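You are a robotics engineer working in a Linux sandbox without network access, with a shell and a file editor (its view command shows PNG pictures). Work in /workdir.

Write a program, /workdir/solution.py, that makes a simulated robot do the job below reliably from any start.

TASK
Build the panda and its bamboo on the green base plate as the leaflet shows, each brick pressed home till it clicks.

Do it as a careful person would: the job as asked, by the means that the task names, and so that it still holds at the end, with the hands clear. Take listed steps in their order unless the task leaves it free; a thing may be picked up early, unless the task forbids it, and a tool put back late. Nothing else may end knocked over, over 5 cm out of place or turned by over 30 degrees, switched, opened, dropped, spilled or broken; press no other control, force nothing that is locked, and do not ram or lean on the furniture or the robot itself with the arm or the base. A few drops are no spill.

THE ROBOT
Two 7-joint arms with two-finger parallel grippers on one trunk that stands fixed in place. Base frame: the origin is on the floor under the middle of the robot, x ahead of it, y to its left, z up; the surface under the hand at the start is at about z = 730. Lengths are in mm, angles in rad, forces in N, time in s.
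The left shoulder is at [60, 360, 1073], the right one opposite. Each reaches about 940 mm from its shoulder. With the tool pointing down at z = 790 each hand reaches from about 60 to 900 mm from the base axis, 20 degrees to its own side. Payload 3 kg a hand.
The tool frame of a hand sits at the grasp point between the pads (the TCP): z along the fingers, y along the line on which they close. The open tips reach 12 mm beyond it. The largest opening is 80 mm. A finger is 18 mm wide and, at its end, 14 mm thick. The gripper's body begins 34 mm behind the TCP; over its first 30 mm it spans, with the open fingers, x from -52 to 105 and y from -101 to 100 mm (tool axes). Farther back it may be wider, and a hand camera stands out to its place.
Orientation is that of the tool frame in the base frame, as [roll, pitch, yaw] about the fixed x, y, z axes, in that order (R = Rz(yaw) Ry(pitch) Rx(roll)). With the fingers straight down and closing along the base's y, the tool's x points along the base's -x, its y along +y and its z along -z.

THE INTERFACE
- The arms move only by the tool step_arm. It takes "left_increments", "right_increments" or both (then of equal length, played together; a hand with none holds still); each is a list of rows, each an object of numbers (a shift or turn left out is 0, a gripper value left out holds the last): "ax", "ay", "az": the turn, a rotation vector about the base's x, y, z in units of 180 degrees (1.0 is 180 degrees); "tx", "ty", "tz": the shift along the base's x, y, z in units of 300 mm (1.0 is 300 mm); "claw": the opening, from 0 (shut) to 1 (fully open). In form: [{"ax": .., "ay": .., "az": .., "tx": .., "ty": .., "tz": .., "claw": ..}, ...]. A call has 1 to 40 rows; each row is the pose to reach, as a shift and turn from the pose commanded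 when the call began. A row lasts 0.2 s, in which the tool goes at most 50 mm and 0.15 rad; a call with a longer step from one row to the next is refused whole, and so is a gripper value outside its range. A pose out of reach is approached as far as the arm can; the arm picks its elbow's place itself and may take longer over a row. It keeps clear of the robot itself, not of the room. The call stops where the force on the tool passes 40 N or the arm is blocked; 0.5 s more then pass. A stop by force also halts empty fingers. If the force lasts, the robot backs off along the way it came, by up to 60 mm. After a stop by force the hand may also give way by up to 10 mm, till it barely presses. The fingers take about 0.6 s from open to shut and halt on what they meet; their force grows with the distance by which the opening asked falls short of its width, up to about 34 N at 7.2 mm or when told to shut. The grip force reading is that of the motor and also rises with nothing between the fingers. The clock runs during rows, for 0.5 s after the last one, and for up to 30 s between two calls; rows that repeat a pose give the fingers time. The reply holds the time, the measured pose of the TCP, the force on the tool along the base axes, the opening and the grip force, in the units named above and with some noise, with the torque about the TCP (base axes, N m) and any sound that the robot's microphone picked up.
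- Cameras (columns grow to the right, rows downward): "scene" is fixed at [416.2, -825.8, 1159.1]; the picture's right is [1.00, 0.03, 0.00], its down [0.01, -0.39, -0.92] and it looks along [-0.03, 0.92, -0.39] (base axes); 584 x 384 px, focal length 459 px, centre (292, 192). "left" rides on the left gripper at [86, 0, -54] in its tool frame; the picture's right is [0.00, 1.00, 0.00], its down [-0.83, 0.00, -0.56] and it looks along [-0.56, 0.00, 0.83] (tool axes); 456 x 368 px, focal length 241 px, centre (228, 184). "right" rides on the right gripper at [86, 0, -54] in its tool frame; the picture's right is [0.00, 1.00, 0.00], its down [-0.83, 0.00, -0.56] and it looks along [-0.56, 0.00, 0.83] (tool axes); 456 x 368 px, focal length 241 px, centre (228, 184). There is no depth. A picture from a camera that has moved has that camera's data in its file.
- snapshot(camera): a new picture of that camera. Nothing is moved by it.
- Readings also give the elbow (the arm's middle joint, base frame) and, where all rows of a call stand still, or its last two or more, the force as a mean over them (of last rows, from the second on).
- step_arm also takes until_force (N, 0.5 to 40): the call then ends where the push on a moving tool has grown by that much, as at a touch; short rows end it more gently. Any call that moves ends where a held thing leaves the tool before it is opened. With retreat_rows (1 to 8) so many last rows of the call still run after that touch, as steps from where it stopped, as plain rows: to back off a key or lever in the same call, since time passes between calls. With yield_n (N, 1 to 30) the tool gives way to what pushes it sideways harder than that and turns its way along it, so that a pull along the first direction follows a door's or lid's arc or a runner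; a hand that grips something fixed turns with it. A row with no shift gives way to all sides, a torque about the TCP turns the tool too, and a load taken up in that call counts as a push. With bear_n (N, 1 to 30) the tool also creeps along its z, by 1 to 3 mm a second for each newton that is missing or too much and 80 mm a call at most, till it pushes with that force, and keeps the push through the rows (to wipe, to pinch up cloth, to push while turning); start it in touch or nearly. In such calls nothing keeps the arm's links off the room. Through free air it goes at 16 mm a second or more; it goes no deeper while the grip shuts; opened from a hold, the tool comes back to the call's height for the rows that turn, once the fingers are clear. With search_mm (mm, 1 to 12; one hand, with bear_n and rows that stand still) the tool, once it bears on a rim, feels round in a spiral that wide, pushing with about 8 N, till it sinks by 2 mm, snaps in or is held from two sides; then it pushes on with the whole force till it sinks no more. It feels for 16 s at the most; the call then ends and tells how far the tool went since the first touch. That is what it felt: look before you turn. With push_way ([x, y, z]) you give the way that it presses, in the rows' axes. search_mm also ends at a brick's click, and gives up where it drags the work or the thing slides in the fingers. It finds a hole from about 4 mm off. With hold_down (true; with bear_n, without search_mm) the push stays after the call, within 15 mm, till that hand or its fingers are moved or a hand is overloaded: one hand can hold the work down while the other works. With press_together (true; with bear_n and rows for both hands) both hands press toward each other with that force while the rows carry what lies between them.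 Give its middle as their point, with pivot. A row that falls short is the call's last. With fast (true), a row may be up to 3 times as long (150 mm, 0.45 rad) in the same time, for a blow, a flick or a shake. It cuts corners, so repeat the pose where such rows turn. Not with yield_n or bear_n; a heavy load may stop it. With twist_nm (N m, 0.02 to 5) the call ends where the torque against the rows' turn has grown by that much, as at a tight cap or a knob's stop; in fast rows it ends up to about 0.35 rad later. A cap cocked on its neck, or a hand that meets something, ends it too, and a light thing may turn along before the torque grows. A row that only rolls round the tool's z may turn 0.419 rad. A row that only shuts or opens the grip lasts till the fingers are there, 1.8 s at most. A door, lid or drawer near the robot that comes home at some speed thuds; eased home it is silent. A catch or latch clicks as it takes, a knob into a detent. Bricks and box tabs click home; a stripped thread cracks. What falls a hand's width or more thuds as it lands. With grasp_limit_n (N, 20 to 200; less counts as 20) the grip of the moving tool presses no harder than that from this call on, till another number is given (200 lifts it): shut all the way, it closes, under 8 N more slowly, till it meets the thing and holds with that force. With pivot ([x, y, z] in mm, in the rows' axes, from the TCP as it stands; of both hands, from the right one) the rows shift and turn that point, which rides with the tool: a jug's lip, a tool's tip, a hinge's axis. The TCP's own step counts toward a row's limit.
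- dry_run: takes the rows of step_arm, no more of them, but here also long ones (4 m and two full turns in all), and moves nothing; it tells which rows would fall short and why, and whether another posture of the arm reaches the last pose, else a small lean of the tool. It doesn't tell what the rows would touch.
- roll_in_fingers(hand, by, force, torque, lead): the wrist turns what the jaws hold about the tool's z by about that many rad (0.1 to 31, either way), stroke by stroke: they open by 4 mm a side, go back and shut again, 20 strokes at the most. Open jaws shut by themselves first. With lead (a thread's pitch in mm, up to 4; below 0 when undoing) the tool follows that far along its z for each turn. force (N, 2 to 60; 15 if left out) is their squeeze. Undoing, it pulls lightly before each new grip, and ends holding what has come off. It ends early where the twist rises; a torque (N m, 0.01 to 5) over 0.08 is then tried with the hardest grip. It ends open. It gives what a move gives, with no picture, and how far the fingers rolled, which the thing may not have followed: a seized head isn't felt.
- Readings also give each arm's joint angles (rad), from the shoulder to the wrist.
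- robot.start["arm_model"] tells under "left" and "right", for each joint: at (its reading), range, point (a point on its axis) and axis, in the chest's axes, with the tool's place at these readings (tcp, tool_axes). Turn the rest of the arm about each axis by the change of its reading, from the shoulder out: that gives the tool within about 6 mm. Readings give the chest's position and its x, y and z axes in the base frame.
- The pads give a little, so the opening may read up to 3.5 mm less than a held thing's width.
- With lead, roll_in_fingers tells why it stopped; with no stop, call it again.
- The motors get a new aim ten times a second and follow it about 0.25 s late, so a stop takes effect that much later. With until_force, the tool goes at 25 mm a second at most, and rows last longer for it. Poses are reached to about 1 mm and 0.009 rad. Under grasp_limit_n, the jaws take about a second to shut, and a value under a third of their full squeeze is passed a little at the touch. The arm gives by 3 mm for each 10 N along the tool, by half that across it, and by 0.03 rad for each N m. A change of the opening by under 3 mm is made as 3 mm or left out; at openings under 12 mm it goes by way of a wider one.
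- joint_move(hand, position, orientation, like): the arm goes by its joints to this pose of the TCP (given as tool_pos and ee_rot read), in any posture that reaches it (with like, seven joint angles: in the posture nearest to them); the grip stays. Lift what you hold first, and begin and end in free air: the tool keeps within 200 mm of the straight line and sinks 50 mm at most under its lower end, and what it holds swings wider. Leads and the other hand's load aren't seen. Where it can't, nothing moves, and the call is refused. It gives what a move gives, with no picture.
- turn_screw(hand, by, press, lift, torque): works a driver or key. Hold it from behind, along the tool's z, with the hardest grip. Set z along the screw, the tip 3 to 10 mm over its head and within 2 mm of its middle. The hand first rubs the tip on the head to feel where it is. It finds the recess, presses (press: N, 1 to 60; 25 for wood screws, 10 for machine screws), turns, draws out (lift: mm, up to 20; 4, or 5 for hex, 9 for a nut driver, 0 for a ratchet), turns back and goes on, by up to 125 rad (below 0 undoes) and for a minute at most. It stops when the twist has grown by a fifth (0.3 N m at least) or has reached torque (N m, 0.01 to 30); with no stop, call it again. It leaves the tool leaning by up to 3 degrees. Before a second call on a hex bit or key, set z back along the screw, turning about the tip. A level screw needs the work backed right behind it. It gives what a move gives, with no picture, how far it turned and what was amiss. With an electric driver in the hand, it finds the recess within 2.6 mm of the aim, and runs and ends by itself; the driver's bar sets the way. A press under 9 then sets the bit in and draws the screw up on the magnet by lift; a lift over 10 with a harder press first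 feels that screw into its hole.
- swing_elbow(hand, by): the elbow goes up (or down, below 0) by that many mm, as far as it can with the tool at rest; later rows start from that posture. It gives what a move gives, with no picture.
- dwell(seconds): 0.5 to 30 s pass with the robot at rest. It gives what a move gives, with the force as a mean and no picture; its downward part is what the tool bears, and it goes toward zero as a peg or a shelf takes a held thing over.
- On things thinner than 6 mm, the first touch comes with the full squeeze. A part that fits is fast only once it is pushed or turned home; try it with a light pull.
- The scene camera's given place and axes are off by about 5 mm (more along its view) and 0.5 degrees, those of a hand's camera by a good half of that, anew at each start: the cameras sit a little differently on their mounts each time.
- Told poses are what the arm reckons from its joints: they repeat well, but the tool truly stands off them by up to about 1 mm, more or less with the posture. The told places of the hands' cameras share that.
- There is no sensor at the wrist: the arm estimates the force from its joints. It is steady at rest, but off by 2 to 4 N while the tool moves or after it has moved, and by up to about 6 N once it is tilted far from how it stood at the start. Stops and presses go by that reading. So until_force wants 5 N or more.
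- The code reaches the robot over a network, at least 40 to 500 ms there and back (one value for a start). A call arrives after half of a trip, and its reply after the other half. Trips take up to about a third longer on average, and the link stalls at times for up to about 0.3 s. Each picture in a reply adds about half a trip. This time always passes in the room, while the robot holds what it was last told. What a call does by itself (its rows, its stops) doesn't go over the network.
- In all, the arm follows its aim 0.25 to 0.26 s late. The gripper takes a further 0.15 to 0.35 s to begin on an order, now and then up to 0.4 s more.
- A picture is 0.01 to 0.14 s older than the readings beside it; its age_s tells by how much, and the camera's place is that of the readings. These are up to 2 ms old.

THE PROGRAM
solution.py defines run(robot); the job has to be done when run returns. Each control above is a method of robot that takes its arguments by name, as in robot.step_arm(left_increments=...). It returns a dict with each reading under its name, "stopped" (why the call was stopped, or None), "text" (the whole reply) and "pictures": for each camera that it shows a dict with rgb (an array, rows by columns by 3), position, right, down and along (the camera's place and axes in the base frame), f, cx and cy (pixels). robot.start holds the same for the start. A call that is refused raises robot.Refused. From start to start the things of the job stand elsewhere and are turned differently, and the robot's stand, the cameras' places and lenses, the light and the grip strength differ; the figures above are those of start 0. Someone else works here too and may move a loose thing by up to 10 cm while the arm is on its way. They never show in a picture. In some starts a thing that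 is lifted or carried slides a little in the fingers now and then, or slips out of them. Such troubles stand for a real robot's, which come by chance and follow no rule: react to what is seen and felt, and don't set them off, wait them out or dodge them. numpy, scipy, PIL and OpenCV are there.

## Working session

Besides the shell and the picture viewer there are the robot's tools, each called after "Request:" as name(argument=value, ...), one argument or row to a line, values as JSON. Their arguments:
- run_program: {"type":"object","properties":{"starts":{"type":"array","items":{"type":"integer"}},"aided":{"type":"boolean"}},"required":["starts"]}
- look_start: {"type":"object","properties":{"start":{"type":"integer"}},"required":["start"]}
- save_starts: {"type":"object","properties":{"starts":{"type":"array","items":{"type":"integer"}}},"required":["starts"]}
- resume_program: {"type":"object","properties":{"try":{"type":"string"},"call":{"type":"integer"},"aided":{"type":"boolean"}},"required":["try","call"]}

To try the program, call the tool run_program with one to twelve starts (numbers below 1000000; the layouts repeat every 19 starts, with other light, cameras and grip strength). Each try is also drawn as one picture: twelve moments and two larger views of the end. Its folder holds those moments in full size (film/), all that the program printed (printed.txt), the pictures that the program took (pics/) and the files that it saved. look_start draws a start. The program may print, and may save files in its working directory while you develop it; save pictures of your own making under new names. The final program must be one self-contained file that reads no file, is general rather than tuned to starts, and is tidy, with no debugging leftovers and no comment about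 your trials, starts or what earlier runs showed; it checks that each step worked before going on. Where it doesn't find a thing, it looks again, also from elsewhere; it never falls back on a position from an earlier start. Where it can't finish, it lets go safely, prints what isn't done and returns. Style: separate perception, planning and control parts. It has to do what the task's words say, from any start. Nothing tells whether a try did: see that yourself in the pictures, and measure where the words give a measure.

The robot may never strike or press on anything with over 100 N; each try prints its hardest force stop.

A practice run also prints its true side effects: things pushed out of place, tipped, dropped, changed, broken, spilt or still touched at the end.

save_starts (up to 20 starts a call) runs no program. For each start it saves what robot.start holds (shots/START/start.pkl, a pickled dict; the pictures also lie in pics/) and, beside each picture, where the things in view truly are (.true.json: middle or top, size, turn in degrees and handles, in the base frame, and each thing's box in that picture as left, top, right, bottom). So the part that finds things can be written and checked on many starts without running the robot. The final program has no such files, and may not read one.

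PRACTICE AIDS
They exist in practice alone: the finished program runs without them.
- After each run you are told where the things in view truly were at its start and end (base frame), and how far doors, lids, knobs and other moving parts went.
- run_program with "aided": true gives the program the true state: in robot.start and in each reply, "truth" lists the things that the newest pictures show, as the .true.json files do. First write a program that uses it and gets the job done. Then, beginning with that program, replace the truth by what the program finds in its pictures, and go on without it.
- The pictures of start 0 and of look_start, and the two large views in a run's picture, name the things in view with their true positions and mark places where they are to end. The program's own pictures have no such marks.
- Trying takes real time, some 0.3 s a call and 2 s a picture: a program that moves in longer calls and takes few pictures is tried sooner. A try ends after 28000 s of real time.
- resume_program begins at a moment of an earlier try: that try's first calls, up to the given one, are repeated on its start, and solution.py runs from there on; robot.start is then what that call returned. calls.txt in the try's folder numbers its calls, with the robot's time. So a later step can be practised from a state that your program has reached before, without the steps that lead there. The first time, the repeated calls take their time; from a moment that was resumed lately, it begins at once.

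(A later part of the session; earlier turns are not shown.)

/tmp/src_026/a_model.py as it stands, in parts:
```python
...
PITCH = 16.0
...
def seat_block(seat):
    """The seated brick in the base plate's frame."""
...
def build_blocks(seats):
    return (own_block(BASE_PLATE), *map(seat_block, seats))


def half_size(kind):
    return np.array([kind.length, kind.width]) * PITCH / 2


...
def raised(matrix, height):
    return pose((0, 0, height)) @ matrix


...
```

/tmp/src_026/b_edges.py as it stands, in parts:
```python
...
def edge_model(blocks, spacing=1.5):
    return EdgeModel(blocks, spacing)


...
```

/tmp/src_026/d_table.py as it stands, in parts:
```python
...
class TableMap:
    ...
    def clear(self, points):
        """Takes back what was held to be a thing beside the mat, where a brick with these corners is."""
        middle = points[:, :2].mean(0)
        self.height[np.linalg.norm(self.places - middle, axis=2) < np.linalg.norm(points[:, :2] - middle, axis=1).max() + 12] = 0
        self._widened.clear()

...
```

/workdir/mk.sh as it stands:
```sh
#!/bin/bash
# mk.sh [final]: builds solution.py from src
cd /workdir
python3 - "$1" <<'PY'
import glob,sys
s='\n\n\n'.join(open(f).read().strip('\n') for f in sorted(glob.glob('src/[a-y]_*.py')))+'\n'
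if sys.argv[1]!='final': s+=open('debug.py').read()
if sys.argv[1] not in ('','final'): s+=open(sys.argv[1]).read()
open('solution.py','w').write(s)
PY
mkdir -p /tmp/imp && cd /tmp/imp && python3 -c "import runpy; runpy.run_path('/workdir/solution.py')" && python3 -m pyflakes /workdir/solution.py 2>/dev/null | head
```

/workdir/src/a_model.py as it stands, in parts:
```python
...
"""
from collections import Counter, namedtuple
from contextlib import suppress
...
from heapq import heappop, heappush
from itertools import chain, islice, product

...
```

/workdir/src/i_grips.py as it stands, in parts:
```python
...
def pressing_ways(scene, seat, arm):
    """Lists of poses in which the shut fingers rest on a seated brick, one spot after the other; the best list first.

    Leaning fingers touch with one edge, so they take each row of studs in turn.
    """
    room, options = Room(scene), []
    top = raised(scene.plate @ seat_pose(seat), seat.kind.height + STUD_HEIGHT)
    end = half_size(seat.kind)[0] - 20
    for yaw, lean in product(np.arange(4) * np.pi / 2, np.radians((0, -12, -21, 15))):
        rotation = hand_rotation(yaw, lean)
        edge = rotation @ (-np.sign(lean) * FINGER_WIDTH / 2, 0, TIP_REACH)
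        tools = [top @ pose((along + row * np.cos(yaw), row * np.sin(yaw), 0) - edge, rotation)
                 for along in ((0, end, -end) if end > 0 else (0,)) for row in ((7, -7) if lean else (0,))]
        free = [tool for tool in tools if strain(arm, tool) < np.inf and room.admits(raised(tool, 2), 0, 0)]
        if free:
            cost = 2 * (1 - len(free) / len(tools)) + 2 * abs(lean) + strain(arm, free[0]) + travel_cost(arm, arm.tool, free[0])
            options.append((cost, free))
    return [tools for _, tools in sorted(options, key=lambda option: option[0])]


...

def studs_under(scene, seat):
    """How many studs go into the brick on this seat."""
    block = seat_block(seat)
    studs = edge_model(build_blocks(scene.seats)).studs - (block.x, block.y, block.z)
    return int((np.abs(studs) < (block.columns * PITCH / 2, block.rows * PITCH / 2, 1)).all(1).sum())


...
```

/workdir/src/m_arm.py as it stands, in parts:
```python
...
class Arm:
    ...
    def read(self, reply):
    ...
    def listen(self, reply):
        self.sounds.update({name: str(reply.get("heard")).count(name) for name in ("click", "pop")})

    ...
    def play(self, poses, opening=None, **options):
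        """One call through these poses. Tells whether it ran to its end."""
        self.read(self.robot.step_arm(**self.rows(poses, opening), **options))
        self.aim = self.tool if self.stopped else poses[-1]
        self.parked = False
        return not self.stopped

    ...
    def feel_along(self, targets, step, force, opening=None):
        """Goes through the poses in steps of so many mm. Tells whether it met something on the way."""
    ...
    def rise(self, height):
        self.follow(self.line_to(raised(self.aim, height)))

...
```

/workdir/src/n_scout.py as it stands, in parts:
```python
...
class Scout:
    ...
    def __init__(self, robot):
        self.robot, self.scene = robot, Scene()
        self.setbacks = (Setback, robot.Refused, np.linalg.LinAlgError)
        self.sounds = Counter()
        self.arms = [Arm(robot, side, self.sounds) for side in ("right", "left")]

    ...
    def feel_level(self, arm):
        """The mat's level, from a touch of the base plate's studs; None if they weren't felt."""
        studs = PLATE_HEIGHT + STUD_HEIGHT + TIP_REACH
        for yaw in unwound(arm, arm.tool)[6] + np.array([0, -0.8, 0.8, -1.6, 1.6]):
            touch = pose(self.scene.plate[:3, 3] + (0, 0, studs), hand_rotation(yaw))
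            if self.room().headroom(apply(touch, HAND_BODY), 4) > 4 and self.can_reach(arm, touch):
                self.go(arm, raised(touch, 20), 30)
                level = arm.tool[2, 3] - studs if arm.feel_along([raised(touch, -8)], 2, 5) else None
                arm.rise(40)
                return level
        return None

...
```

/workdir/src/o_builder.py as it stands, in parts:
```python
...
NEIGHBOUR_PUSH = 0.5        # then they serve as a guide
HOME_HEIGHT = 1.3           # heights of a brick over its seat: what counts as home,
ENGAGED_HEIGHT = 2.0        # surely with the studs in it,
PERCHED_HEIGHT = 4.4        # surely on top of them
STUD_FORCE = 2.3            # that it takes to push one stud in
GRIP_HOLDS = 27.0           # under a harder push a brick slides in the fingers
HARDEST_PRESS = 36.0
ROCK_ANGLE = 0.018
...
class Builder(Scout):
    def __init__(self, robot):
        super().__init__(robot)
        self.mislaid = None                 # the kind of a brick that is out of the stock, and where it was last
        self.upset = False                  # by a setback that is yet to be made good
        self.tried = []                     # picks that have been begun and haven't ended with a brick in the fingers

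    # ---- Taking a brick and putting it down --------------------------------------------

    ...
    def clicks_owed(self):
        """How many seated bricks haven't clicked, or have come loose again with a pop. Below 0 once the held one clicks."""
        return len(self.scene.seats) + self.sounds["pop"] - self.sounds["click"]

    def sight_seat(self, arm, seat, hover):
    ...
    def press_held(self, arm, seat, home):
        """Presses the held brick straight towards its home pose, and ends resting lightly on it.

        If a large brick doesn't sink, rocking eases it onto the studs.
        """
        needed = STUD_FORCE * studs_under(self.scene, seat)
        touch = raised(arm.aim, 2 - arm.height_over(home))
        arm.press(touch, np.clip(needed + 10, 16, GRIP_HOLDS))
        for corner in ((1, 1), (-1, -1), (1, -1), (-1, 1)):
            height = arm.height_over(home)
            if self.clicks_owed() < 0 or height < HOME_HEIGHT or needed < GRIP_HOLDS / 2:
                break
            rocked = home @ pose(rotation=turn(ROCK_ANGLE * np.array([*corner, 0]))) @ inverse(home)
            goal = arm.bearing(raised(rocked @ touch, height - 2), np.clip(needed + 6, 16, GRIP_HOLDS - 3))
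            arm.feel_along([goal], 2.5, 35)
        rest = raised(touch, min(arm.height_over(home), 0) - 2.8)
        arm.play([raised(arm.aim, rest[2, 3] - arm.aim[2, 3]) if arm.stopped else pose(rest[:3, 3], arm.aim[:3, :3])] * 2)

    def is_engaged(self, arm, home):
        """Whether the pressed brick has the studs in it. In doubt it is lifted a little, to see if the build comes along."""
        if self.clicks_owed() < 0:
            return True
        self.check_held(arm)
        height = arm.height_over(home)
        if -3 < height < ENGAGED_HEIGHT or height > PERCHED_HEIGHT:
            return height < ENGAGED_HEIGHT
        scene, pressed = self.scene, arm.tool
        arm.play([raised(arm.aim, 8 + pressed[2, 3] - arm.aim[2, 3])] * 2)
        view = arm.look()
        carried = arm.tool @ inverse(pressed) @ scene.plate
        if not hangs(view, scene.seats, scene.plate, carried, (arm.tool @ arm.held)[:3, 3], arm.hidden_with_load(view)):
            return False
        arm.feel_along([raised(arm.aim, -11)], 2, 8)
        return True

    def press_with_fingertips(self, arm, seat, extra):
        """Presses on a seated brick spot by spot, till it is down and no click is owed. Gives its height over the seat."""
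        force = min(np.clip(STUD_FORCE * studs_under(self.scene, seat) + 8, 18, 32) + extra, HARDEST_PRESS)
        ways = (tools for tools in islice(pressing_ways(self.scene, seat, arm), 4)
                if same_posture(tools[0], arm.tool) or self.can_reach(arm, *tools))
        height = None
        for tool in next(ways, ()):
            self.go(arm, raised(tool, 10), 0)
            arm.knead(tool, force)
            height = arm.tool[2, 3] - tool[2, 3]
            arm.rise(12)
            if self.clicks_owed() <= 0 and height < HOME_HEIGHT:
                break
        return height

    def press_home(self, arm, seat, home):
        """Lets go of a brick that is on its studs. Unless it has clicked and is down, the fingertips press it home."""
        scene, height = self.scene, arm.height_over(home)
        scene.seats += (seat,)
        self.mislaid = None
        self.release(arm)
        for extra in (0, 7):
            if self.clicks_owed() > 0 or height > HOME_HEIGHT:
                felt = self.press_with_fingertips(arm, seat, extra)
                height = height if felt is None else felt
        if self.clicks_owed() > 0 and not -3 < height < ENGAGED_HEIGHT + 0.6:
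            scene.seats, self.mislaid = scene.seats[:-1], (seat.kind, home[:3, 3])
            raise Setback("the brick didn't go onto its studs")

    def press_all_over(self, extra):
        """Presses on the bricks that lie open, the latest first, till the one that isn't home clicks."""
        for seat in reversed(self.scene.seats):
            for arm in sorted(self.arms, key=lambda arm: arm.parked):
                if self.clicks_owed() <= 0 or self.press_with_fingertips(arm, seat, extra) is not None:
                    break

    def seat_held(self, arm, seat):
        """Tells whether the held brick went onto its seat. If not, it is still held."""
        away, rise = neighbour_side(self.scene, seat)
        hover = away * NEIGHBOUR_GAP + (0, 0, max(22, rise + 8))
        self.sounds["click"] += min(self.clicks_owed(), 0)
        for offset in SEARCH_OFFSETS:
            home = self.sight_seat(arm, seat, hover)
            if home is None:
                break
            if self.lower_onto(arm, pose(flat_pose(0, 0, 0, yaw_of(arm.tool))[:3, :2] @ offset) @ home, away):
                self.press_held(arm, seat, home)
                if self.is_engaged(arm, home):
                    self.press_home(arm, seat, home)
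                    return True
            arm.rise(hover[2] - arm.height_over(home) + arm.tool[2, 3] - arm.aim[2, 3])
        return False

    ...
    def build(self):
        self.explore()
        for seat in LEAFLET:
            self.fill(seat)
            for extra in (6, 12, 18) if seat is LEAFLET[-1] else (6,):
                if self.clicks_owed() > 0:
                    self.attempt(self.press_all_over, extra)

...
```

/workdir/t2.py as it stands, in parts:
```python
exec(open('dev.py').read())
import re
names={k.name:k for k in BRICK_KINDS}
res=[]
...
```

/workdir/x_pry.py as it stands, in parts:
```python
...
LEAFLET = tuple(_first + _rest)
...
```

```bash
cd /workdir; python3 - <<'EOF'
import re
def sub(f, a, b):
    s=open(f).read(); assert s.count(a)==1,(f,a,s.count(a)); open(f,'w').write(s.replace(a,b))
A,I,M,N,O=('src/'+x+'.py' for x in('a_model','i_grips','m_arm','n_scout','o_builder'))
sub(A,'from collections import Counter, namedtuple','import re\nfrom collections import Counter, namedtuple')
sub(A,'import chain, islice','import islice')
sub(M,'''self.sounds.update({name: str(reply.get("heard")).count(name) for name in ("click", "pop")})''','''self.sounds.extend(re.findall("click|pop", str(reply.get("heard"))))''')
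sub(N,'self.sounds = Counter()','self.sounds = []')
sub(N,'''                level = arm.tool[2, 3] - studs if arm.feel_along([raised(touch, -8)], 2, 5) else None
                arm.rise(40)
''','''                level = None
                if arm.feel_along([raised(touch, -8)], 2, 5):
                    arm.play([raised(arm.aim, -3)] * 2)
                    level = arm.tool[2, 3] - studs
                arm.rise(40)
''')
sub(I,'''def studs_under(scene, seat):
    """How many studs go into the brick on this seat."""
    block = seat_block(seat)
    studs = edge_model(build_blocks(scene.seats)).studs''','''def studs_under(seat):
    """How many studs go into the brick on this seat."""
    block = seat_block(seat)
    studs = edge_model(build_blocks(LEAFLET[:LEAFLET.index(seat)])).studs''')
sub(I,'''    end = half_size(seat.kind)[0] - 20
''','''    end = (seat.kind.length - 2) * PITCH / 4       # a push farther out would lever the other end up
''')
sub(O,'''        self.tried = []                     # picks that have been begun and haven't ended with a brick in the fingers
''','''        self.tried = []                     # picks that have been begun and haven't ended with a brick in the fingers
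        self.settled = 0                    # how many bricks were home when the list of sounds was begun
''')
sub(O,'''        return len(self.scene.seats) + self.sounds["pop"] - self.sounds["click"]
''','''        return len(self.scene.seats) - self.settled + self.sounds.count("pop") - self.sounds.count("click")

    def clicked_last(self):
        return self.sounds[-1:] == ["click"]

    def settle(self):
        self.settled = len(self.scene.seats)
        self.sounds.clear()
''')
sub(O,'needed = STUD_FORCE * studs_under(self.scene, seat)','needed = STUD_FORCE * studs_under(seat)')
sub(O,'''        if -3 < height < ENGAGED_HEIGHT or height > PERCHED_HEIGHT:
            return height < ENGAGED_HEIGHT
''','''        if -3 < height < ENGAGED_HEIGHT:
            return True
''')
sub(O,'''HOME_HEIGHT = 1.3           # heights of a brick over its seat: what counts as home,
ENGAGED_HEIGHT = 2.0        # surely with the studs in it,
PERCHED_HEIGHT = 4.4        # surely on top of them
''','''HOME_HEIGHT = 1.3           # heights of a brick over its seat: what counts as home,
ENGAGED_HEIGHT = 2.0        # and up to which it surely has the studs in it
''')
sub(O,'HARDEST_PRESS = 36.0','HARDEST_PRESS = 33.0')
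sub(O,'''force = min(np.clip(STUD_FORCE * studs_under(self.scene, seat) + 8, 18, 32) + extra, HARDEST_PRESS)''','''force = min(max(STUD_FORCE * studs_under(seat) + 8, 18) + extra, HARDEST_PRESS)''')
sub(O,'''        for extra in (0, 7):
            if self.clicks_owed() > 0 or height > HOME_HEIGHT:
''','''        for extra in (0, 6):
            if height > HOME_HEIGHT or (self.clicks_owed() > 0 and not (extra and self.clicked_last())):
''')
sub(O,'''        """Presses on the bricks that lie open, the latest first, till the one that isn't home clicks."""
        for seat in reversed(self.scene.seats):
            for arm in sorted(self.arms, key=lambda arm: arm.parked):
                if self.clicks_owed() <= 0 or self.press_with_fingertips(arm, seat, extra) is not None:
                    break
''','''        """Presses on the bricks that lie open, the latest first, till the one that isn't home clicks.

        Joints that popped one by one may shut with a single click. So once all is pressed and a click came last, pops are made good.
        """
        for seat in reversed(self.scene.seats):
            for arm in sorted(self.arms, key=lambda arm: arm.parked):
                if self.clicks_owed() <= 0 or self.press_with_fingertips(arm, seat, extra) is not None:
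                    break
        if self.clicked_last() and self.clicks_owed() <= self.sounds.count("pop"):
            self.settle()
''')
sub(O,'''        self.sounds["click"] += min(self.clicks_owed(), 0)
''','''        if self.clicks_owed() <= 0:
            self.settle()
''')
sub(O,'''            for extra in (6, 12, 18) if seat is LEAFLET[-1] else (6,):''','''            for extra in (0, 6, 6) if seat is LEAFLET[-1] else (0,):''')
EOF
grep -n "Counter\|PERCHED\|studs_under" src/*.py debug.py; ./mk.sh
```

```text
src/a_model.py:8:from collections import Counter, namedtuple
src/e_locate.py:206:        return Counter(seat.kind for seat in LEAFLET[len(self.seats):])
src/e_locate.py:209:        return Counter(brick.kind for brick in self.loose if not brick.spare)
src/i_grips.py:315:def studs_under(seat):
src/o_builder.py:197:        needed = STUD_FORCE * studs_under(seat)
src/o_builder.py:229:        force = min(max(STUD_FORCE * studs_under(seat) + 8, 18) + extra, HARDEST_PRESS)
```

```bash
cd /workdir; python3 - <<'EOF'
def sub(f, a, b):
    s=open(f).read(); assert s.count(a)==1,(f,a,s.count(a)); open(f,'w').write(s.replace(a,b))
O='src/o_builder.py'
sub(O,'''        if self.clicks_owed() > 0 and not -3 < height < ENGAGED_HEIGHT + 0.6:
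''','''        if height > ENGAGED_HEIGHT + 1.4 or (self.clicks_owed() > 0 and not -3 < height < ENGAGED_HEIGHT + 0.6):
''')
EOF
./mk.sh
```

```text
(no output)
```

Request:
run_program(
  starts=[24,28,32,33,37,36,39,40,42,44,45,46],
)

```text
start 24: the program ran to its end; ended at 605 s after 384 calls; force stops 4, the hardest at 44 N; side effects: none; picture: runs/030_start24/film.png
truly, at the start (base frame, mm): green base plate middle [432.0, 101.0, 741.0], turned 91.0 degrees; white two-by-two brick middle [370.0, 581.0, 742.0], turned 18.0 degrees; black two-by-four brick middle [570.0, 122.0, 748.0], turned 150.0 degrees; black two-by-four brick middle [520.0, 14.0, 748.0], turned 108.0 degrees; white two-by-two building plate middle [335.0, 276.0, 741.0], turned 148.0 degrees; white two-by-two building plate middle [398.0, 339.0, 741.0], turned 42.0 degrees; white two-by-four brick middle [652.0, 393.0, 746.0], turned -145.0 degrees; black two-by-six brick middle [439.0, -53.0, 748.0], turned 94.0 degrees; white two-by-six brick middle [520.0, -177.0, 748.0], turned 99.0 degrees; white two-by-two brick middle [296.0, -161.0, 748.0], turned 87.0 degrees; black one-by-two brick middle [330.0, 478.0, 748.0], turned -45.0 degrees; black one-by-two brick middle [316.0, 135.0, 748.0], turned 48.0 degrees; white one-by-two brick middle [630.0, -149.0, 748.0], turned 135.0 degrees; white one-by-two brick middle [432.0, 550.0, 742.0], turned 167.0 degrees; white two-by-six brick middle [575.0, -276.0, 748.0], turned 152.0 degrees; black two-by-two brick middle [461.0, -146.0, 748.0], turned 161.0 degrees
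truly, at the end (base frame, mm): green base plate middle [428.0, 105.0, 741.0], turned 90.0 degrees; white two-by-two brick middle [413.0, 73.0, 831.0], turned -90.0 degrees; black two-by-four brick middle [429.0, 105.0, 754.0], turned -180.0 degrees; black two-by-four brick middle [429.0, 41.0, 754.0], turned -180.0 degrees; white two-by-two building plate middle [445.0, 41.0, 767.0], turned -179.0 degrees; white two-by-four brick middle [413.0, 73.0, 773.0], turned 90.0 degrees; black two-by-six brick middle [413.0, 73.0, 792.0], turned 90.0 degrees; white two-by-six brick middle [413.0, 73.0, 812.0], turned 90.0 degrees; white two-by-two brick middle [413.0, 73.0, 754.0], turned 90.0 degrees; black one-by-two brick middle [413.0, 97.0, 831.0], turned 0.0 degrees; black one-by-two brick middle [413.0, 49.0, 831.0], turned 0.0 degrees; white one-by-two brick middle [413.0, 33.0, 831.0], turned -180.0 degrees; white one-by-two brick middle [413.0, 113.0, 831.0], turned 0.0 degrees; white two-by-six brick middle [413.0, 73.0, 850.0], turned -90.0 degrees; black two-by-two brick middle [413.0, 41.0, 869.0], turned -180.0 degrees; black two-by-two brick middle [413.0, 105.0, 869.0], turned -180.0 degrees

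start 28: the program ran to its end; ended at 709 s after 459 calls; force stops 0; side effects: none; picture: runs/030_start28/film.png
truly, at the start (base frame, mm): green base plate middle [409.0, -72.0, 741.0], turned -105.0 degrees; white two-by-two brick middle [462.0, 489.0, 745.0], turned -105.0 degrees; black two-by-four brick middle [488.0, 196.0, 748.0], turned 129.0 degrees; black two-by-four brick middle [294.0, 2.0, 748.0], turned -179.0 degrees; white two-by-two building plate middle [561.0, 221.0, 741.0], turned 2.0 degrees; white two-by-two building plate middle [391.0, 487.0, 739.0], turned -140.0 degrees; white two-by-four brick middle [531.0, 432.0, 748.0], turned -153.0 degrees; black two-by-six brick middle [589.0, -52.0, 748.0], turned -69.0 degrees; white two-by-six brick middle [319.0, -244.0, 748.0], turned 76.0 degrees; white two-by-two brick middle [382.0, -334.0, 748.0], turned -159.0 degrees; black one-by-two brick middle [247.0, 447.0, 748.0], turned 122.0 degrees; black one-by-two brick middle [539.0, 132.0, 748.0], turned -161.0 degrees; white one-by-two brick middle [520.0, -141.0, 748.0], turned 37.0 degrees; white one-by-two brick middle [268.0, 379.0, 748.0], turned -120.0 degrees; white two-by-six brick middle [530.0, -295.0, 748.0], turned -94.0 degrees; black two-by-two brick middle [546.0, 88.0, 748.0], turned 5.0 degrees
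truly, at the end (base frame, mm): green base plate middle [409.0, -77.0, 741.0], turned -105.0 degrees; white two-by-two brick middle [386.0, -104.0, 831.0], turned 165.0 degrees; black two-by-four brick middle [409.0, -77.0, 754.0], turned 165.0 degrees; black two-by-four brick middle [393.0, -138.0, 754.0], turned 165.0 degrees; white two-by-four brick middle [385.0, -103.0, 773.0], turned -105.0 degrees; black two-by-six brick middle [386.0, -103.0, 793.0], turned -105.0 degrees; white two-by-six brick middle [386.0, -104.0, 812.0], turned 75.0 degrees; white two-by-two brick middle [385.0, -103.0, 754.0], turned 165.0 degrees; black one-by-two brick middle [392.0, -80.0, 831.0], turned -15.0 degrees; black one-by-two brick middle [380.0, -127.0, 831.0], turned 165.0 degrees; white one-by-two brick middle [396.0, -65.0, 831.0], turned 165.0 degrees; white two-by-six brick middle [386.0, -104.0, 850.0], turned -105.0 degrees; black two-by-two brick middle [378.0, -135.0, 869.0], turned 75.0 degrees; black two-by-two brick middle [394.0, -73.0, 869.0], turned 165.0 degrees; green two-by-two brick middle [441.0, -19.0, 754.0], turned -105.0 degrees; yellow two-by-two brick middle [441.0, -19.0, 773.0], turned 165.0 degrees

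start 32: the program ran to its end; ended at 1248 s after 608 calls; force stops 3, the hardest at 42 N; side effects: none; picture: runs/030_start32/film.png
truly, at the start (base frame, mm): green base plate middle [515.0, 146.0, 741.0], turned 70.0 degrees; white two-by-two brick middle [599.0, 518.0, 746.0], turned 123.0 degrees; black two-by-four brick middle [729.0, 262.0, 748.0], turned -27.0 degrees; black two-by-four brick middle [678.0, 26.0, 748.0], turned 134.0 degrees; white two-by-two building plate middle [640.0, 306.0, 741.0], turned 18.0 degrees; white two-by-two building plate middle [614.0, 444.0, 741.0], turned 26.0 degrees; white two-by-four brick middle [744.0, 497.0, 748.0], turned 0.0 degrees; black two-by-six brick middle [704.0, 112.0, 748.0], turned 4.0 degrees; white two-by-six brick middle [523.0, -306.0, 748.0], turned 85.0 degrees; white two-by-two brick middle [439.0, -266.0, 748.0], turned 165.0 degrees; black one-by-two brick middle [521.0, 456.0, 748.0], turned -142.0 degrees; black one-by-two brick middle [595.0, 288.0, 748.0], turned -106.0 degrees; white one-by-two brick middle [380.0, 86.0, 747.0], turned 145.0 degrees; white one-by-two brick middle [478.0, 348.0, 748.0], turned -176.0 degrees; white two-by-six brick middle [690.0, -267.0, 748.0], turned 2.0 degrees; black two-by-two brick middle [655.0, 195.0, 748.0], turned -153.0 degrees
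truly, at the end (base frame, mm): green base plate middle [518.0, 159.0, 741.0], turned 71.0 degrees; white two-by-two brick middle [492.0, 134.0, 831.0], turned 161.0 degrees; black two-by-four brick middle [518.0, 159.0, 754.0], turned -20.0 degrees; black two-by-four brick middle [497.0, 99.0, 754.0], turned 161.0 degrees; white two-by-two building plate middle [512.0, 93.0, 767.0], turned -19.0 degrees; white two-by-two building plate middle [548.0, 117.0, 756.0], turned 80.0 degrees; white two-by-four brick middle [492.0, 134.0, 773.0], turned -110.0 degrees; black two-by-six brick middle [492.0, 134.0, 793.0], turned -109.0 degrees; white two-by-six brick middle [492.0, 134.0, 850.0], turned 71.0 degrees; black one-by-two brick middle [500.0, 157.0, 831.0], turned 160.0 degrees; black one-by-two brick middle [484.0, 112.0, 831.0], turned 161.0 degrees; white one-by-two brick middle [479.0, 97.0, 831.0], turned 161.0 degrees; white one-by-two brick middle [506.0, 172.0, 831.0], turned 160.0 degrees; white two-by-six brick middle [492.0, 134.0, 812.0], turned 71.0 degrees; black two-by-two brick middle [482.0, 104.0, 869.0], turned 161.0 degrees; black two-by-two brick middle [503.0, 164.0, 869.0], turned 160.0 degrees

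start 33: the program ran to its end; ended at 772 s after 424 calls; force stops 0; side effects: none; picture: runs/030_start33/film.png
truly, at the start (base frame, mm): green base plate middle [600.0, -48.0, 741.0], turned -80.0 degrees; white two-by-two brick middle [622.0, 428.0, 746.0], turned 111.0 degrees; black two-by-four brick middle [485.0, 157.0, 748.0], turned 123.0 degrees; black two-by-four brick middle [740.0, 133.0, 748.0], turned 33.0 degrees; white two-by-two building plate middle [607.0, 166.0, 741.0], turned -36.0 degrees; white two-by-two building plate middle [629.0, 273.0, 741.0], turned 152.0 degrees; white two-by-four brick middle [763.0, 274.0, 748.0], turned 66.0 degrees; black two-by-six brick middle [747.0, -88.0, 748.0], turned 125.0 degrees; white two-by-six brick middle [484.0, -363.0, 748.0], turned 101.0 degrees; white two-by-two brick middle [592.0, -401.0, 748.0], turned 109.0 degrees; black one-by-two brick middle [483.0, 269.0, 748.0], turned -173.0 degrees; black one-by-two brick middle [449.0, -121.0, 748.0], turned -30.0 degrees; white one-by-two brick middle [562.0, 110.0, 748.0], turned 2.0 degrees; white one-by-two brick middle [473.0, 472.0, 742.0], turned 98.0 degrees; white two-by-six brick middle [720.0, -355.0, 748.0], turned 114.0 degrees; black two-by-two brick middle [753.0, 28.0, 748.0], turned 167.0 degrees
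truly, at the end (base frame, mm): green base plate middle [597.0, -52.0, 741.0], turned -78.0 degrees; black two-by-four brick middle [597.0, -52.0, 754.0], turned -168.0 degrees; black two-by-four brick middle [611.0, -115.0, 754.0], turned 12.0 degrees; white two-by-two building plate middle [627.0, -112.0, 767.0], turned 12.0 degrees; white two-by-four brick middle [588.0, -87.0, 773.0], turned 102.0 degrees; black two-by-six brick middle [588.0, -87.0, 792.0], turned 102.0 degrees; white two-by-two brick middle [588.0, -87.0, 754.0], turned 102.0 degrees; white one-by-two brick middle [580.0, -48.0, 831.0], turned 12.0 degrees; white two-by-six brick middle [589.0, -87.0, 812.0], turned 102.0 degrees; yellow two-by-two brick middle [599.0, 14.0, 773.0], turned -78.0 degrees; green two-by-two brick middle [599.0, 14.0, 754.0], turned 12.0 degrees
Setback: the brick slipped out of the fingers.

start 37: the program ran to its end; ended at 664 s after 403 calls; force stops 0; side effects: none; picture: runs/030_start37/film.png
truly, at the start (base frame, mm): green base plate middle [397.0, 105.0, 741.0], turned 151.0 degrees; white two-by-two brick middle [299.0, 423.0, 748.0], turned 85.0 degrees; black two-by-four brick middle [537.0, 269.0, 748.0], turned 32.0 degrees; black two-by-four brick middle [447.0, -19.0, 748.0], turned 147.0 degrees; white two-by-two building plate middle [371.0, 324.0, 741.0], turned 69.0 degrees; white two-by-two building plate middle [436.0, 342.0, 741.0], turned -163.0 degrees; white two-by-four brick middle [638.0, 385.0, 748.0], turned -88.0 degrees; black two-by-six brick middle [554.0, 90.0, 748.0], turned -61.0 degrees; white two-by-six brick middle [528.0, -304.0, 748.0], turned -168.0 degrees; white two-by-two brick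 middle [319.0, -164.0, 748.0], turned -97.0 degrees; black one-by-two brick middle [527.0, 520.0, 748.0], turned -109.0 degrees; black one-by-two brick middle [415.0, 223.0, 748.0], turned -111.0 degrees; white one-by-two brick middle [449.0, -142.0, 748.0], turned 7.0 degrees; white one-by-two brick middle [463.0, 510.0, 748.0], turned 146.0 degrees; white two-by-six brick middle [628.0, -285.0, 748.0], turned -86.0 degrees; black two-by-two brick middle [293.0, -44.0, 748.0], turned 178.0 degrees
truly, at the end (base frame, mm): green base plate middle [400.0, 107.0, 741.0], turned 152.0 degrees; white two-by-two brick middle [379.0, 136.0, 831.0], turned 62.0 degrees; black two-by-four brick middle [400.0, 107.0, 754.0], turned 62.0 degrees; black two-by-four brick middle [343.0, 137.0, 754.0], turned -118.0 degrees; white two-by-two building plate middle [336.0, 123.0, 767.0], turned 62.0 degrees; white two-by-two building plate middle [392.0, 92.0, 767.0], turned 152.0 degrees; white two-by-four brick middle [379.0, 136.0, 773.0], turned -28.0 degrees; black two-by-six brick middle [379.0, 136.0, 792.0], turned -28.0 degrees; white two-by-six brick middle [379.0, 136.0, 812.0], turned -28.0 degrees; white two-by-two brick middle [379.0, 136.0, 754.0], turned -28.0 degrees; black one-by-two brick middle [358.0, 147.0, 831.0], turned -118.0 degrees; white one-by-two brick middle [344.0, 155.0, 831.0], turned -118.0 degrees; white one-by-two brick middle [415.0, 117.0, 831.0], turned 62.0 degrees; white two-by-six brick middle [379.0, 136.0, 850.0], turned -28.0 degrees; black two-by-two brick middle [351.0, 151.0, 869.0], turned 152.0 degrees; green two-by-two brick middle [449.0, 62.0, 754.0], turned -28.0 degrees

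start 36: the program ran to its end; ended at 714 s after 447 calls; force stops 0; side effects: none; picture: runs/030_start36/film.png
truly, at the start (base frame, mm): green base plate middle [574.0, 140.0, 741.0], turned 43.0 degrees; white two-by-two brick middle [609.0, 544.0, 742.0], turned 71.0 degrees; black two-by-four brick middle [648.0, 324.0, 748.0], turned 13.0 degrees; black two-by-four brick middle [610.0, -90.0, 748.0], turned 25.0 degrees; white two-by-two building plate middle [402.0, 291.0, 741.0], turned 104.0 degrees; white two-by-two building plate middle [445.0, 559.0, 735.0], turned -56.0 degrees; white two-by-four brick middle [739.0, 416.0, 748.0], turned -151.0 degrees; black two-by-six brick middle [514.0, -131.0, 748.0], turned -95.0 degrees; white two-by-six brick middle [429.0, -194.0, 748.0], turned 149.0 degrees; white two-by-two brick middle [467.0, -283.0, 748.0], turned -36.0 degrees; black one-by-two brick middle [500.0, 469.0, 748.0], turned -117.0 degrees; black one-by-two brick middle [704.0, 141.0, 748.0], turned -25.0 degrees; white one-by-two brick middle [666.0, 18.0, 748.0], turned -113.0 degrees; white one-by-two brick middle [481.0, 351.0, 748.0], turned 28.0 degrees; white two-by-six brick middle [648.0, -275.0, 748.0], turned 80.0 degrees; black two-by-two brick middle [437.0, -22.0, 748.0], turned -146.0 degrees
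truly, at the end (base frame, mm): green base plate middle [571.0, 142.0, 741.0], turned 43.0 degrees; black two-by-four brick middle [571.0, 142.0, 754.0], turned -47.0 degrees; white two-by-two building plate middle [607.0, 198.0, 767.0], turned 133.0 degrees; white two-by-two building plate middle [561.0, 154.0, 767.0], turned -137.0 degrees; white two-by-four brick middle [606.0, 153.0, 773.0], turned -137.0 degrees; black two-by-six brick middle [606.0, 152.0, 793.0], turned -137.0 degrees; white two-by-six brick middle [606.0, 152.0, 812.0], turned -137.0 degrees; white two-by-two brick middle [606.0, 152.0, 831.0], turned -47.0 degrees; black one-by-two brick middle [588.0, 136.0, 831.0], turned -47.0 degrees; black one-by-two brick middle [623.0, 169.0, 831.0], turned 133.0 degrees; white one-by-two brick middle [635.0, 180.0, 831.0], turned -47.0 degrees; white one-by-two brick middle [577.0, 125.0, 831.0], turned -47.0 degrees; white two-by-six brick middle [606.0, 152.0, 850.0], turned 43.0 degrees; black two-by-two brick middle [582.0, 130.0, 869.0], turned -136.0 degrees; black two-by-two brick middle [629.0, 174.0, 870.0], turned -46.0 degrees; green two-by-two brick middle [514.0, 110.0, 754.0], turned 43.0 degrees

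start 39: the program ran to its end; ended at 625 s after 400 calls; force stops 0; side effects: none; picture: runs/030_start39/film.png
truly, at the start (base frame, mm): green base plate middle [483.0, 117.0, 741.0], turned -82.0 degrees; white two-by-two brick middle [560.0, 287.0, 748.0], turned -79.0 degrees; black two-by-four brick middle [651.0, 195.0, 748.0], turned 17.0 degrees; black two-by-four brick middle [404.0, -40.0, 748.0], turned 45.0 degrees; white two-by-two building plate middle [689.0, 73.0, 741.0], turned -130.0 degrees; white two-by-two building plate middle [351.0, 478.0, 740.0], turned 133.0 degrees; white two-by-four brick middle [660.0, 371.0, 748.0], turned -1.0 degrees; black two-by-six brick middle [556.0, -110.0, 748.0], turned 177.0 degrees; white two-by-six brick middle [481.0, -214.0, 748.0], turned 76.0 degrees; white two-by-two brick middle [509.0, -321.0, 748.0], turned -146.0 degrees; black one-by-two brick middle [355.0, 320.0, 748.0], turned 146.0 degrees; black one-by-two brick middle [390.0, 77.0, 748.0], turned 129.0 degrees; white one-by-two brick middle [339.0, -268.0, 748.0], turned 171.0 degrees; white one-by-two brick middle [380.0, 421.0, 748.0], turned -9.0 degrees; white two-by-six brick middle [648.0, -309.0, 748.0], turned -64.0 degrees; black two-by-two brick middle [610.0, 71.0, 748.0], turned 86.0 degrees
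truly, at the end (base frame, mm): green base plate middle [484.0, 118.0, 741.0], turned -82.0 degrees; black two-by-four brick middle [484.0, 118.0, 754.0], turned 8.0 degrees; white two-by-four brick middle [472.0, 84.0, 773.0], turned -82.0 degrees; black two-by-six brick middle [472.0, 84.0, 793.0], turned -82.0 degrees; white two-by-six brick middle [473.0, 84.0, 812.0], turned 98.0 degrees; white two-by-two brick middle [473.0, 84.0, 831.0], turned -82.0 degrees; black one-by-two brick middle [469.0, 108.0, 831.0], turned -172.0 degrees; black one-by-two brick middle [476.0, 60.0, 831.0], turned -172.0 degrees; white one-by-two brick middle [467.0, 124.0, 831.0], turned -172.0 degrees; white one-by-two brick middle [478.0, 45.0, 831.0], turned 8.0 degrees; white two-by-six brick middle [473.0, 84.0, 850.0], turned -82.0 degrees; black two-by-two brick middle [478.0, 53.0, 869.0], turned 98.0 degrees; black two-by-two brick middle [469.0, 116.0, 869.0], turned 98.0 degrees; green two-by-two brick middle [490.0, 184.0, 754.0], turned 98.0 degrees; yellow two-by-two brick middle [490.0, 184.0, 773.0], turned -82.0 degrees; green two-by-two brick middle [490.0, 184.0, 793.0], turned 98.0 degrees

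start 40: the program ran to its end; ended at 679 s after 412 calls; force stops 1, the hardest at 40 N; side effects: none; picture: runs/030_start40/film.png
truly, at the start (base frame, mm): green base plate middle [526.0, 31.0, 741.0], turned -93.0 degrees; white two-by-two brick middle [600.0, 330.0, 748.0], turned -42.0 degrees; black two-by-four brick middle [397.0, 206.0, 748.0], turned 57.0 degrees; black two-by-four brick middle [672.0, 13.0, 748.0], turned -34.0 degrees; white two-by-two building plate middle [547.0, 198.0, 741.0], turned -107.0 degrees; white two-by-two building plate middle [420.0, 423.0, 741.0], turned -6.0 degrees; white two-by-four brick middle [661.0, 370.0, 748.0], turned 78.0 degrees; black two-by-six brick middle [418.0, -75.0, 748.0], turned 83.0 degrees; white two-by-six brick middle [456.0, -352.0, 748.0], turned 55.0 degrees; white two-by-two brick middle [545.0, -281.0, 748.0], turned 79.0 degrees; black one-by-two brick middle [461.0, 485.0, 742.0], turned -99.0 degrees; black one-by-two brick middle [651.0, 117.0, 748.0], turned 58.0 degrees; white one-by-two brick middle [581.0, -186.0, 748.0], turned 133.0 degrees; white one-by-two brick middle [478.0, 370.0, 748.0], turned 161.0 degrees; white two-by-six brick middle [677.0, -386.0, 748.0], turned -7.0 degrees; black two-by-two brick middle [749.0, 19.0, 746.0], turned -73.0 degrees
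truly, at the end (base frame, mm): green base plate middle [521.0, 34.0, 741.0], turned -92.0 degrees; black two-by-four brick middle [521.0, 34.0, 754.0], turned -2.0 degrees; black two-by-four brick middle [518.0, -30.0, 754.0], turned -2.0 degrees; white two-by-two building plate middle [534.0, -31.0, 767.0], turned -92.0 degrees; white two-by-two building plate middle [537.0, 33.0, 767.0], turned 88.0 degrees; white two-by-four brick middle [504.0, 3.0, 773.0], turned 88.0 degrees; black two-by-six brick middle [504.0, 3.0, 793.0], turned 88.0 degrees; white two-by-six brick middle [504.0, 3.0, 812.0], turned 88.0 degrees; white two-by-two brick middle [505.0, 3.0, 831.0], turned 88.0 degrees; black one-by-two brick middle [505.0, 27.0, 831.0], turned 178.0 degrees; black one-by-two brick middle [504.0, -21.0, 831.0], turned -2.0 degrees; white one-by-two brick middle [503.0, -37.0, 831.0], turned 178.0 degrees; white one-by-two brick middle [506.0, 43.0, 831.0], turned 178.0 degrees; white two-by-six brick middle [505.0, 3.0, 850.0], turned 88.0 degrees; black two-by-two brick middle [506.0, 35.0, 869.0], turned 178.0 degrees; black two-by-two brick middle [504.0, -29.0, 870.0], turned 88.0 degrees

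start 42: the program ran to its end; ended at 921 s after 506 calls; force stops 0; side effects: none; picture: runs/030_start42/film.png
truly, at the start (base frame, mm): green base plate middle [554.0, -77.0, 741.0], turned 103.0 degrees; white two-by-two brick middle [579.0, 445.0, 742.0], turned 88.0 degrees; black two-by-four brick middle [489.0, 117.0, 748.0], turned 7.0 degrees; black two-by-four brick middle [705.0, 43.0, 748.0], turned -41.0 degrees; white two-by-two building plate middle [617.0, 206.0, 741.0], turned -114.0 degrees; white two-by-two building plate middle [522.0, 301.0, 741.0], turned -168.0 degrees; white two-by-four brick middle [744.0, 380.0, 747.0], turned -96.0 degrees; black two-by-six brick middle [710.0, -153.0, 748.0], turned 92.0 degrees; white two-by-six brick middle [417.0, -260.0, 748.0], turned -19.0 degrees; white two-by-two brick middle [583.0, -389.0, 748.0], turned -132.0 degrees; black one-by-two brick middle [415.0, 397.0, 748.0], turned -45.0 degrees; black one-by-two brick middle [608.0, 128.0, 748.0], turned -55.0 degrees; white one-by-two brick middle [669.0, -56.0, 748.0], turned 46.0 degrees; white one-by-two brick middle [401.0, 291.0, 748.0], turned -2.0 degrees; white two-by-six brick middle [691.0, -341.0, 748.0], turned -14.0 degrees; black two-by-two brick middle [387.0, -60.0, 748.0], turned 114.0 degrees
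truly, at the end (base frame, mm): green base plate middle [550.0, -68.0, 741.0], turned 104.0 degrees; black two-by-four brick middle [550.0, -67.0, 754.0], turned 14.0 degrees; black two-by-four brick middle [565.0, -130.0, 754.0], turned 14.0 degrees; white two-by-two building plate middle [581.0, -126.0, 767.0], turned -76.0 degrees; white two-by-two building plate middle [565.0, -64.0, 767.0], turned -166.0 degrees; white two-by-four brick middle [542.0, -102.0, 773.0], turned -76.0 degrees; black two-by-six brick middle [542.0, -102.0, 793.0], turned 104.0 degrees; white two-by-six brick middle [542.0, -102.0, 812.0], turned -76.0 degrees; white one-by-two brick middle [532.0, -64.0, 831.0], turned 14.0 degrees; white two-by-six brick middle [542.0, -102.0, 850.0], turned 104.0 degrees; black two-by-two brick middle [550.0, -133.0, 869.0], turned -166.0 degrees; black two-by-two brick middle [534.0, -71.0, 869.0], turned 14.0 degrees; green two-by-two brick middle [550.0, -2.0, 754.0], turned 14.0 degrees; yellow two-by-two brick middle [550.0, -2.0, 773.0], turned 14.0 degrees; green two-by-two brick middle [550.0, -1.0, 792.0], turned 104.0 degrees; yellow sock middle [605.0, 544.0, 755.0], its own corners (two of the hem, then the upper outer ends) [[627.0, 572.0, 737.0], [598.0, 496.0, 738.0], [611.0, 497.0, 746.0], [549.0, 519.0, 752.0]], the middle of its top edge [602.0, 570.0, 762.0], 31% lying open

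start 44: the program ran to its end; ended at 718 s after 430 calls; force stops 0; side effects: none; picture: runs/030_start44/film.png
truly, at the start (base frame, mm): green base plate middle [662.0, 30.0, 741.0], turned 179.0 degrees; white two-by-two brick middle [549.0, 480.0, 746.0], turned 20.0 degrees; black two-by-four brick middle [474.0, 181.0, 748.0], turned -79.0 degrees; black two-by-four brick middle [694.0, -87.0, 748.0], turned 75.0 degrees; white two-by-two building plate middle [650.0, 156.0, 741.0], turned 26.0 degrees; white two-by-two building plate middle [646.0, 295.0, 741.0], turned -5.0 degrees; white two-by-four brick middle [715.0, 453.0, 748.0], turned 9.0 degrees; black two-by-six brick middle [514.0, -188.0, 748.0], turned -145.0 degrees; white two-by-six brick middle [487.0, -292.0, 748.0], turned 81.0 degrees; white two-by-two brick middle [609.0, -331.0, 748.0], turned -23.0 degrees; black one-by-two brick middle [500.0, 404.0, 748.0], turned 110.0 degrees; black one-by-two brick middle [440.0, 479.0, 746.0], turned 121.0 degrees; white one-by-two brick middle [751.0, -235.0, 748.0], turned 155.0 degrees; white one-by-two brick middle [660.0, 361.0, 748.0], turned 147.0 degrees; white two-by-six brick middle [759.0, -333.0, 748.0], turned 103.0 degrees; black two-by-two brick middle [794.0, 104.0, 747.0], turned -8.0 degrees
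truly, at the end (base frame, mm): green base plate middle [664.0, 31.0, 741.0], turned 179.0 degrees; black two-by-four brick middle [664.0, 31.0, 754.0], turned -91.0 degrees; black two-by-four brick middle [728.0, 30.0, 754.0], turned 89.0 degrees; white two-by-two building plate middle [728.0, 46.0, 767.0], turned 0.0 degrees; white two-by-four brick middle [696.0, 14.0, 773.0], turned 0.0 degrees; black two-by-six brick middle [696.0, 14.0, 793.0], turned 180.0 degrees; white two-by-six brick middle [696.0, 14.0, 812.0], turned 180.0 degrees; white one-by-two brick middle [656.0, 15.0, 831.0], turned 90.0 degrees; white two-by-six brick middle [696.0, 14.0, 850.0], turned 180.0 degrees; black two-by-two brick middle [728.0, 14.0, 870.0], turned 0.0 degrees; black two-by-two brick middle [664.0, 15.0, 869.0], turned -90.0 degrees; green two-by-two brick middle [600.0, 47.0, 754.0], turned 89.0 degrees; yellow two-by-two brick middle [600.0, 47.0, 773.0], turned -91.0 degrees; green two-by-two brick middle [601.0, 47.0, 793.0], turned 179.0 degrees; yellow sock middle [655.0, 594.0, 755.0], its own corners (two of the hem, then the upper outer ends) [[676.0, 623.0, 737.0], [647.0, 546.0, 738.0], [661.0, 547.0, 746.0], [599.0, 569.0, 752.0]], the middle of its top edge [652.0, 621.0, 762.0], 31% lying open; blue sock tray middle [660.0, 625.0, 750.0], turned 90.0 degrees

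start 45: the program ran to its end; ended at 751 s after 457 calls; force stops 0; side effects: none; picture: runs/030_start45/film.png
truly, at the start (base frame, mm): green base plate middle [580.0, -132.0, 741.0], turned -90.0 degrees; white two-by-two brick middle [614.0, 393.0, 748.0], turned 158.0 degrees; black two-by-four brick middle [563.0, 131.0, 748.0], turned -143.0 degrees; black two-by-four brick middle [721.0, -132.0, 748.0], turned -118.0 degrees; white two-by-two building plate middle [669.0, -20.0, 741.0], turned -30.0 degrees; white two-by-two building plate middle [593.0, 267.0, 741.0], turned 55.0 degrees; white two-by-four brick middle [768.0, 356.0, 745.0], turned -140.0 degrees; black two-by-six brick middle [447.0, 69.0, 748.0], turned -50.0 degrees; white two-by-six brick middle [442.0, -367.0, 748.0], turned 125.0 degrees; white two-by-two brick middle [563.0, -318.0, 748.0], turned 120.0 degrees; black one-by-two brick middle [401.0, 339.0, 748.0], turned -12.0 degrees; black one-by-two brick middle [746.0, 136.0, 746.0], turned 142.0 degrees; white one-by-two brick middle [413.0, -22.0, 748.0], turned -13.0 degrees; white one-by-two brick middle [523.0, 442.0, 742.0], turned 8.0 degrees; white two-by-six brick middle [700.0, -402.0, 748.0], turned 175.0 degrees; black two-by-two brick middle [422.0, -230.0, 748.0], turned 158.0 degrees
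truly, at the end (base frame, mm): green base plate middle [578.0, -125.0, 741.0], turned -90.0 degrees; white two-by-two brick middle [563.0, -158.0, 831.0], turned 90.0 degrees; black two-by-four brick middle [578.0, -125.0, 754.0], turned 180.0 degrees; black two-by-four brick middle [578.0, -189.0, 754.0], turned 0.0 degrees; white two-by-two building plate middle [594.0, -190.0, 767.0], turned 0.0 degrees; white two-by-two building plate middle [595.0, -126.0, 767.0], turned 90.0 degrees; white two-by-four brick middle [562.0, -158.0, 773.0], turned 90.0 degrees; black two-by-six brick middle [562.0, -158.0, 793.0], turned -90.0 degrees; white two-by-six brick middle [563.0, -158.0, 812.0], turned 90.0 degrees; white two-by-two brick middle [562.0, -157.0, 754.0], turned 90.0 degrees; black one-by-two brick middle [563.0, -182.0, 831.0], turned 0.0 degrees; white one-by-two brick middle [562.0, -198.0, 831.0], turned 0.0 degrees; white one-by-two brick middle [563.0, -118.0, 831.0], turned 180.0 degrees; white two-by-six brick middle [563.0, -158.0, 850.0], turned -90.0 degrees; black two-by-two brick middle [563.0, -190.0, 869.0], turned 180.0 degrees; black two-by-two brick middle [563.0, -126.0, 869.0], turned -90.0 degrees

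start 46: the program ran to its end; ended at 928 s after 516 calls; force stops 2, the hardest at 41 N; side effects: none; picture: runs/030_start46/film.png
truly, at the start (base frame, mm): green base plate middle [438.0, -213.0, 741.0], turned -176.0 degrees; white two-by-two brick middle [471.0, 218.0, 748.0], turned 134.0 degrees; black two-by-four brick middle [614.0, 103.0, 748.0], turned -120.0 degrees; black two-by-four brick middle [610.0, -273.0, 748.0], turned -29.0 degrees; white two-by-two building plate middle [583.0, 30.0, 741.0], turned -4.0 degrees; white two-by-two building plate middle [400.0, 318.0, 741.0], turned -154.0 degrees; white two-by-four brick middle [532.0, 377.0, 747.0], turned 144.0 degrees; black two-by-six brick middle [566.0, -179.0, 748.0], turned -76.0 degrees; white two-by-six brick middle [416.0, -435.0, 748.0], turned -1.0 degrees; white two-by-two brick middle [499.0, -459.0, 748.0], turned 81.0 degrees; black one-by-two brick middle [319.0, 203.0, 748.0], turned -126.0 degrees; black one-by-two brick middle [433.0, 109.0, 748.0], turned 172.0 degrees; white one-by-two brick middle [304.0, -248.0, 748.0], turned 11.0 degrees; white two-by-six brick middle [607.0, -437.0, 748.0], turned -55.0 degrees; black two-by-two brick middle [597.0, -17.0, 748.0], turned 97.0 degrees; black two-by-two brick middle [323.0, 291.0, 748.0], turned 178.0 degrees
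truly, at the end (base frame, mm): green base plate middle [438.0, -212.0, 741.0], turned -174.0 degrees; white two-by-two brick middle [404.0, -199.0, 831.0], turned -174.0 degrees; black two-by-four brick middle [438.0, -212.0, 754.0], turned -84.0 degrees; black two-by-four brick middle [374.0, -218.0, 754.0], turned 96.0 degrees; white two-by-two building plate middle [376.0, -234.0, 767.0], turned 6.0 degrees; white two-by-two building plate middle [439.0, -228.0, 767.0], turned -174.0 degrees; white two-by-four brick middle [404.0, -199.0, 773.0], turned 6.0 degrees; black two-by-six brick middle [404.0, -199.0, 793.0], turned -174.0 degrees; white two-by-six brick middle [404.0, -199.0, 812.0], turned 6.0 degrees; white two-by-two brick middle [404.0, -199.0, 754.0], turned 96.0 degrees; black one-by-two brick middle [428.0, -196.0, 831.0], turned -84.0 degrees; black one-by-two brick middle [381.0, -201.0, 831.0], turned -84.0 degrees; white one-by-two brick middle [444.0, -195.0, 831.0], turned 96.0 degrees; white one-by-two brick middle [365.0, -203.0, 831.0], turned 96.0 degrees; white two-by-six brick middle [405.0, -199.0, 850.0], turned 6.0 degrees; black two-by-two brick middle [373.0, -202.0, 869.0], turned -174.0 degrees
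Setback: the brick slipped out of the fingers.
Setback: a finger met something on its way down.
Setback: a finger met something on its way down.
```

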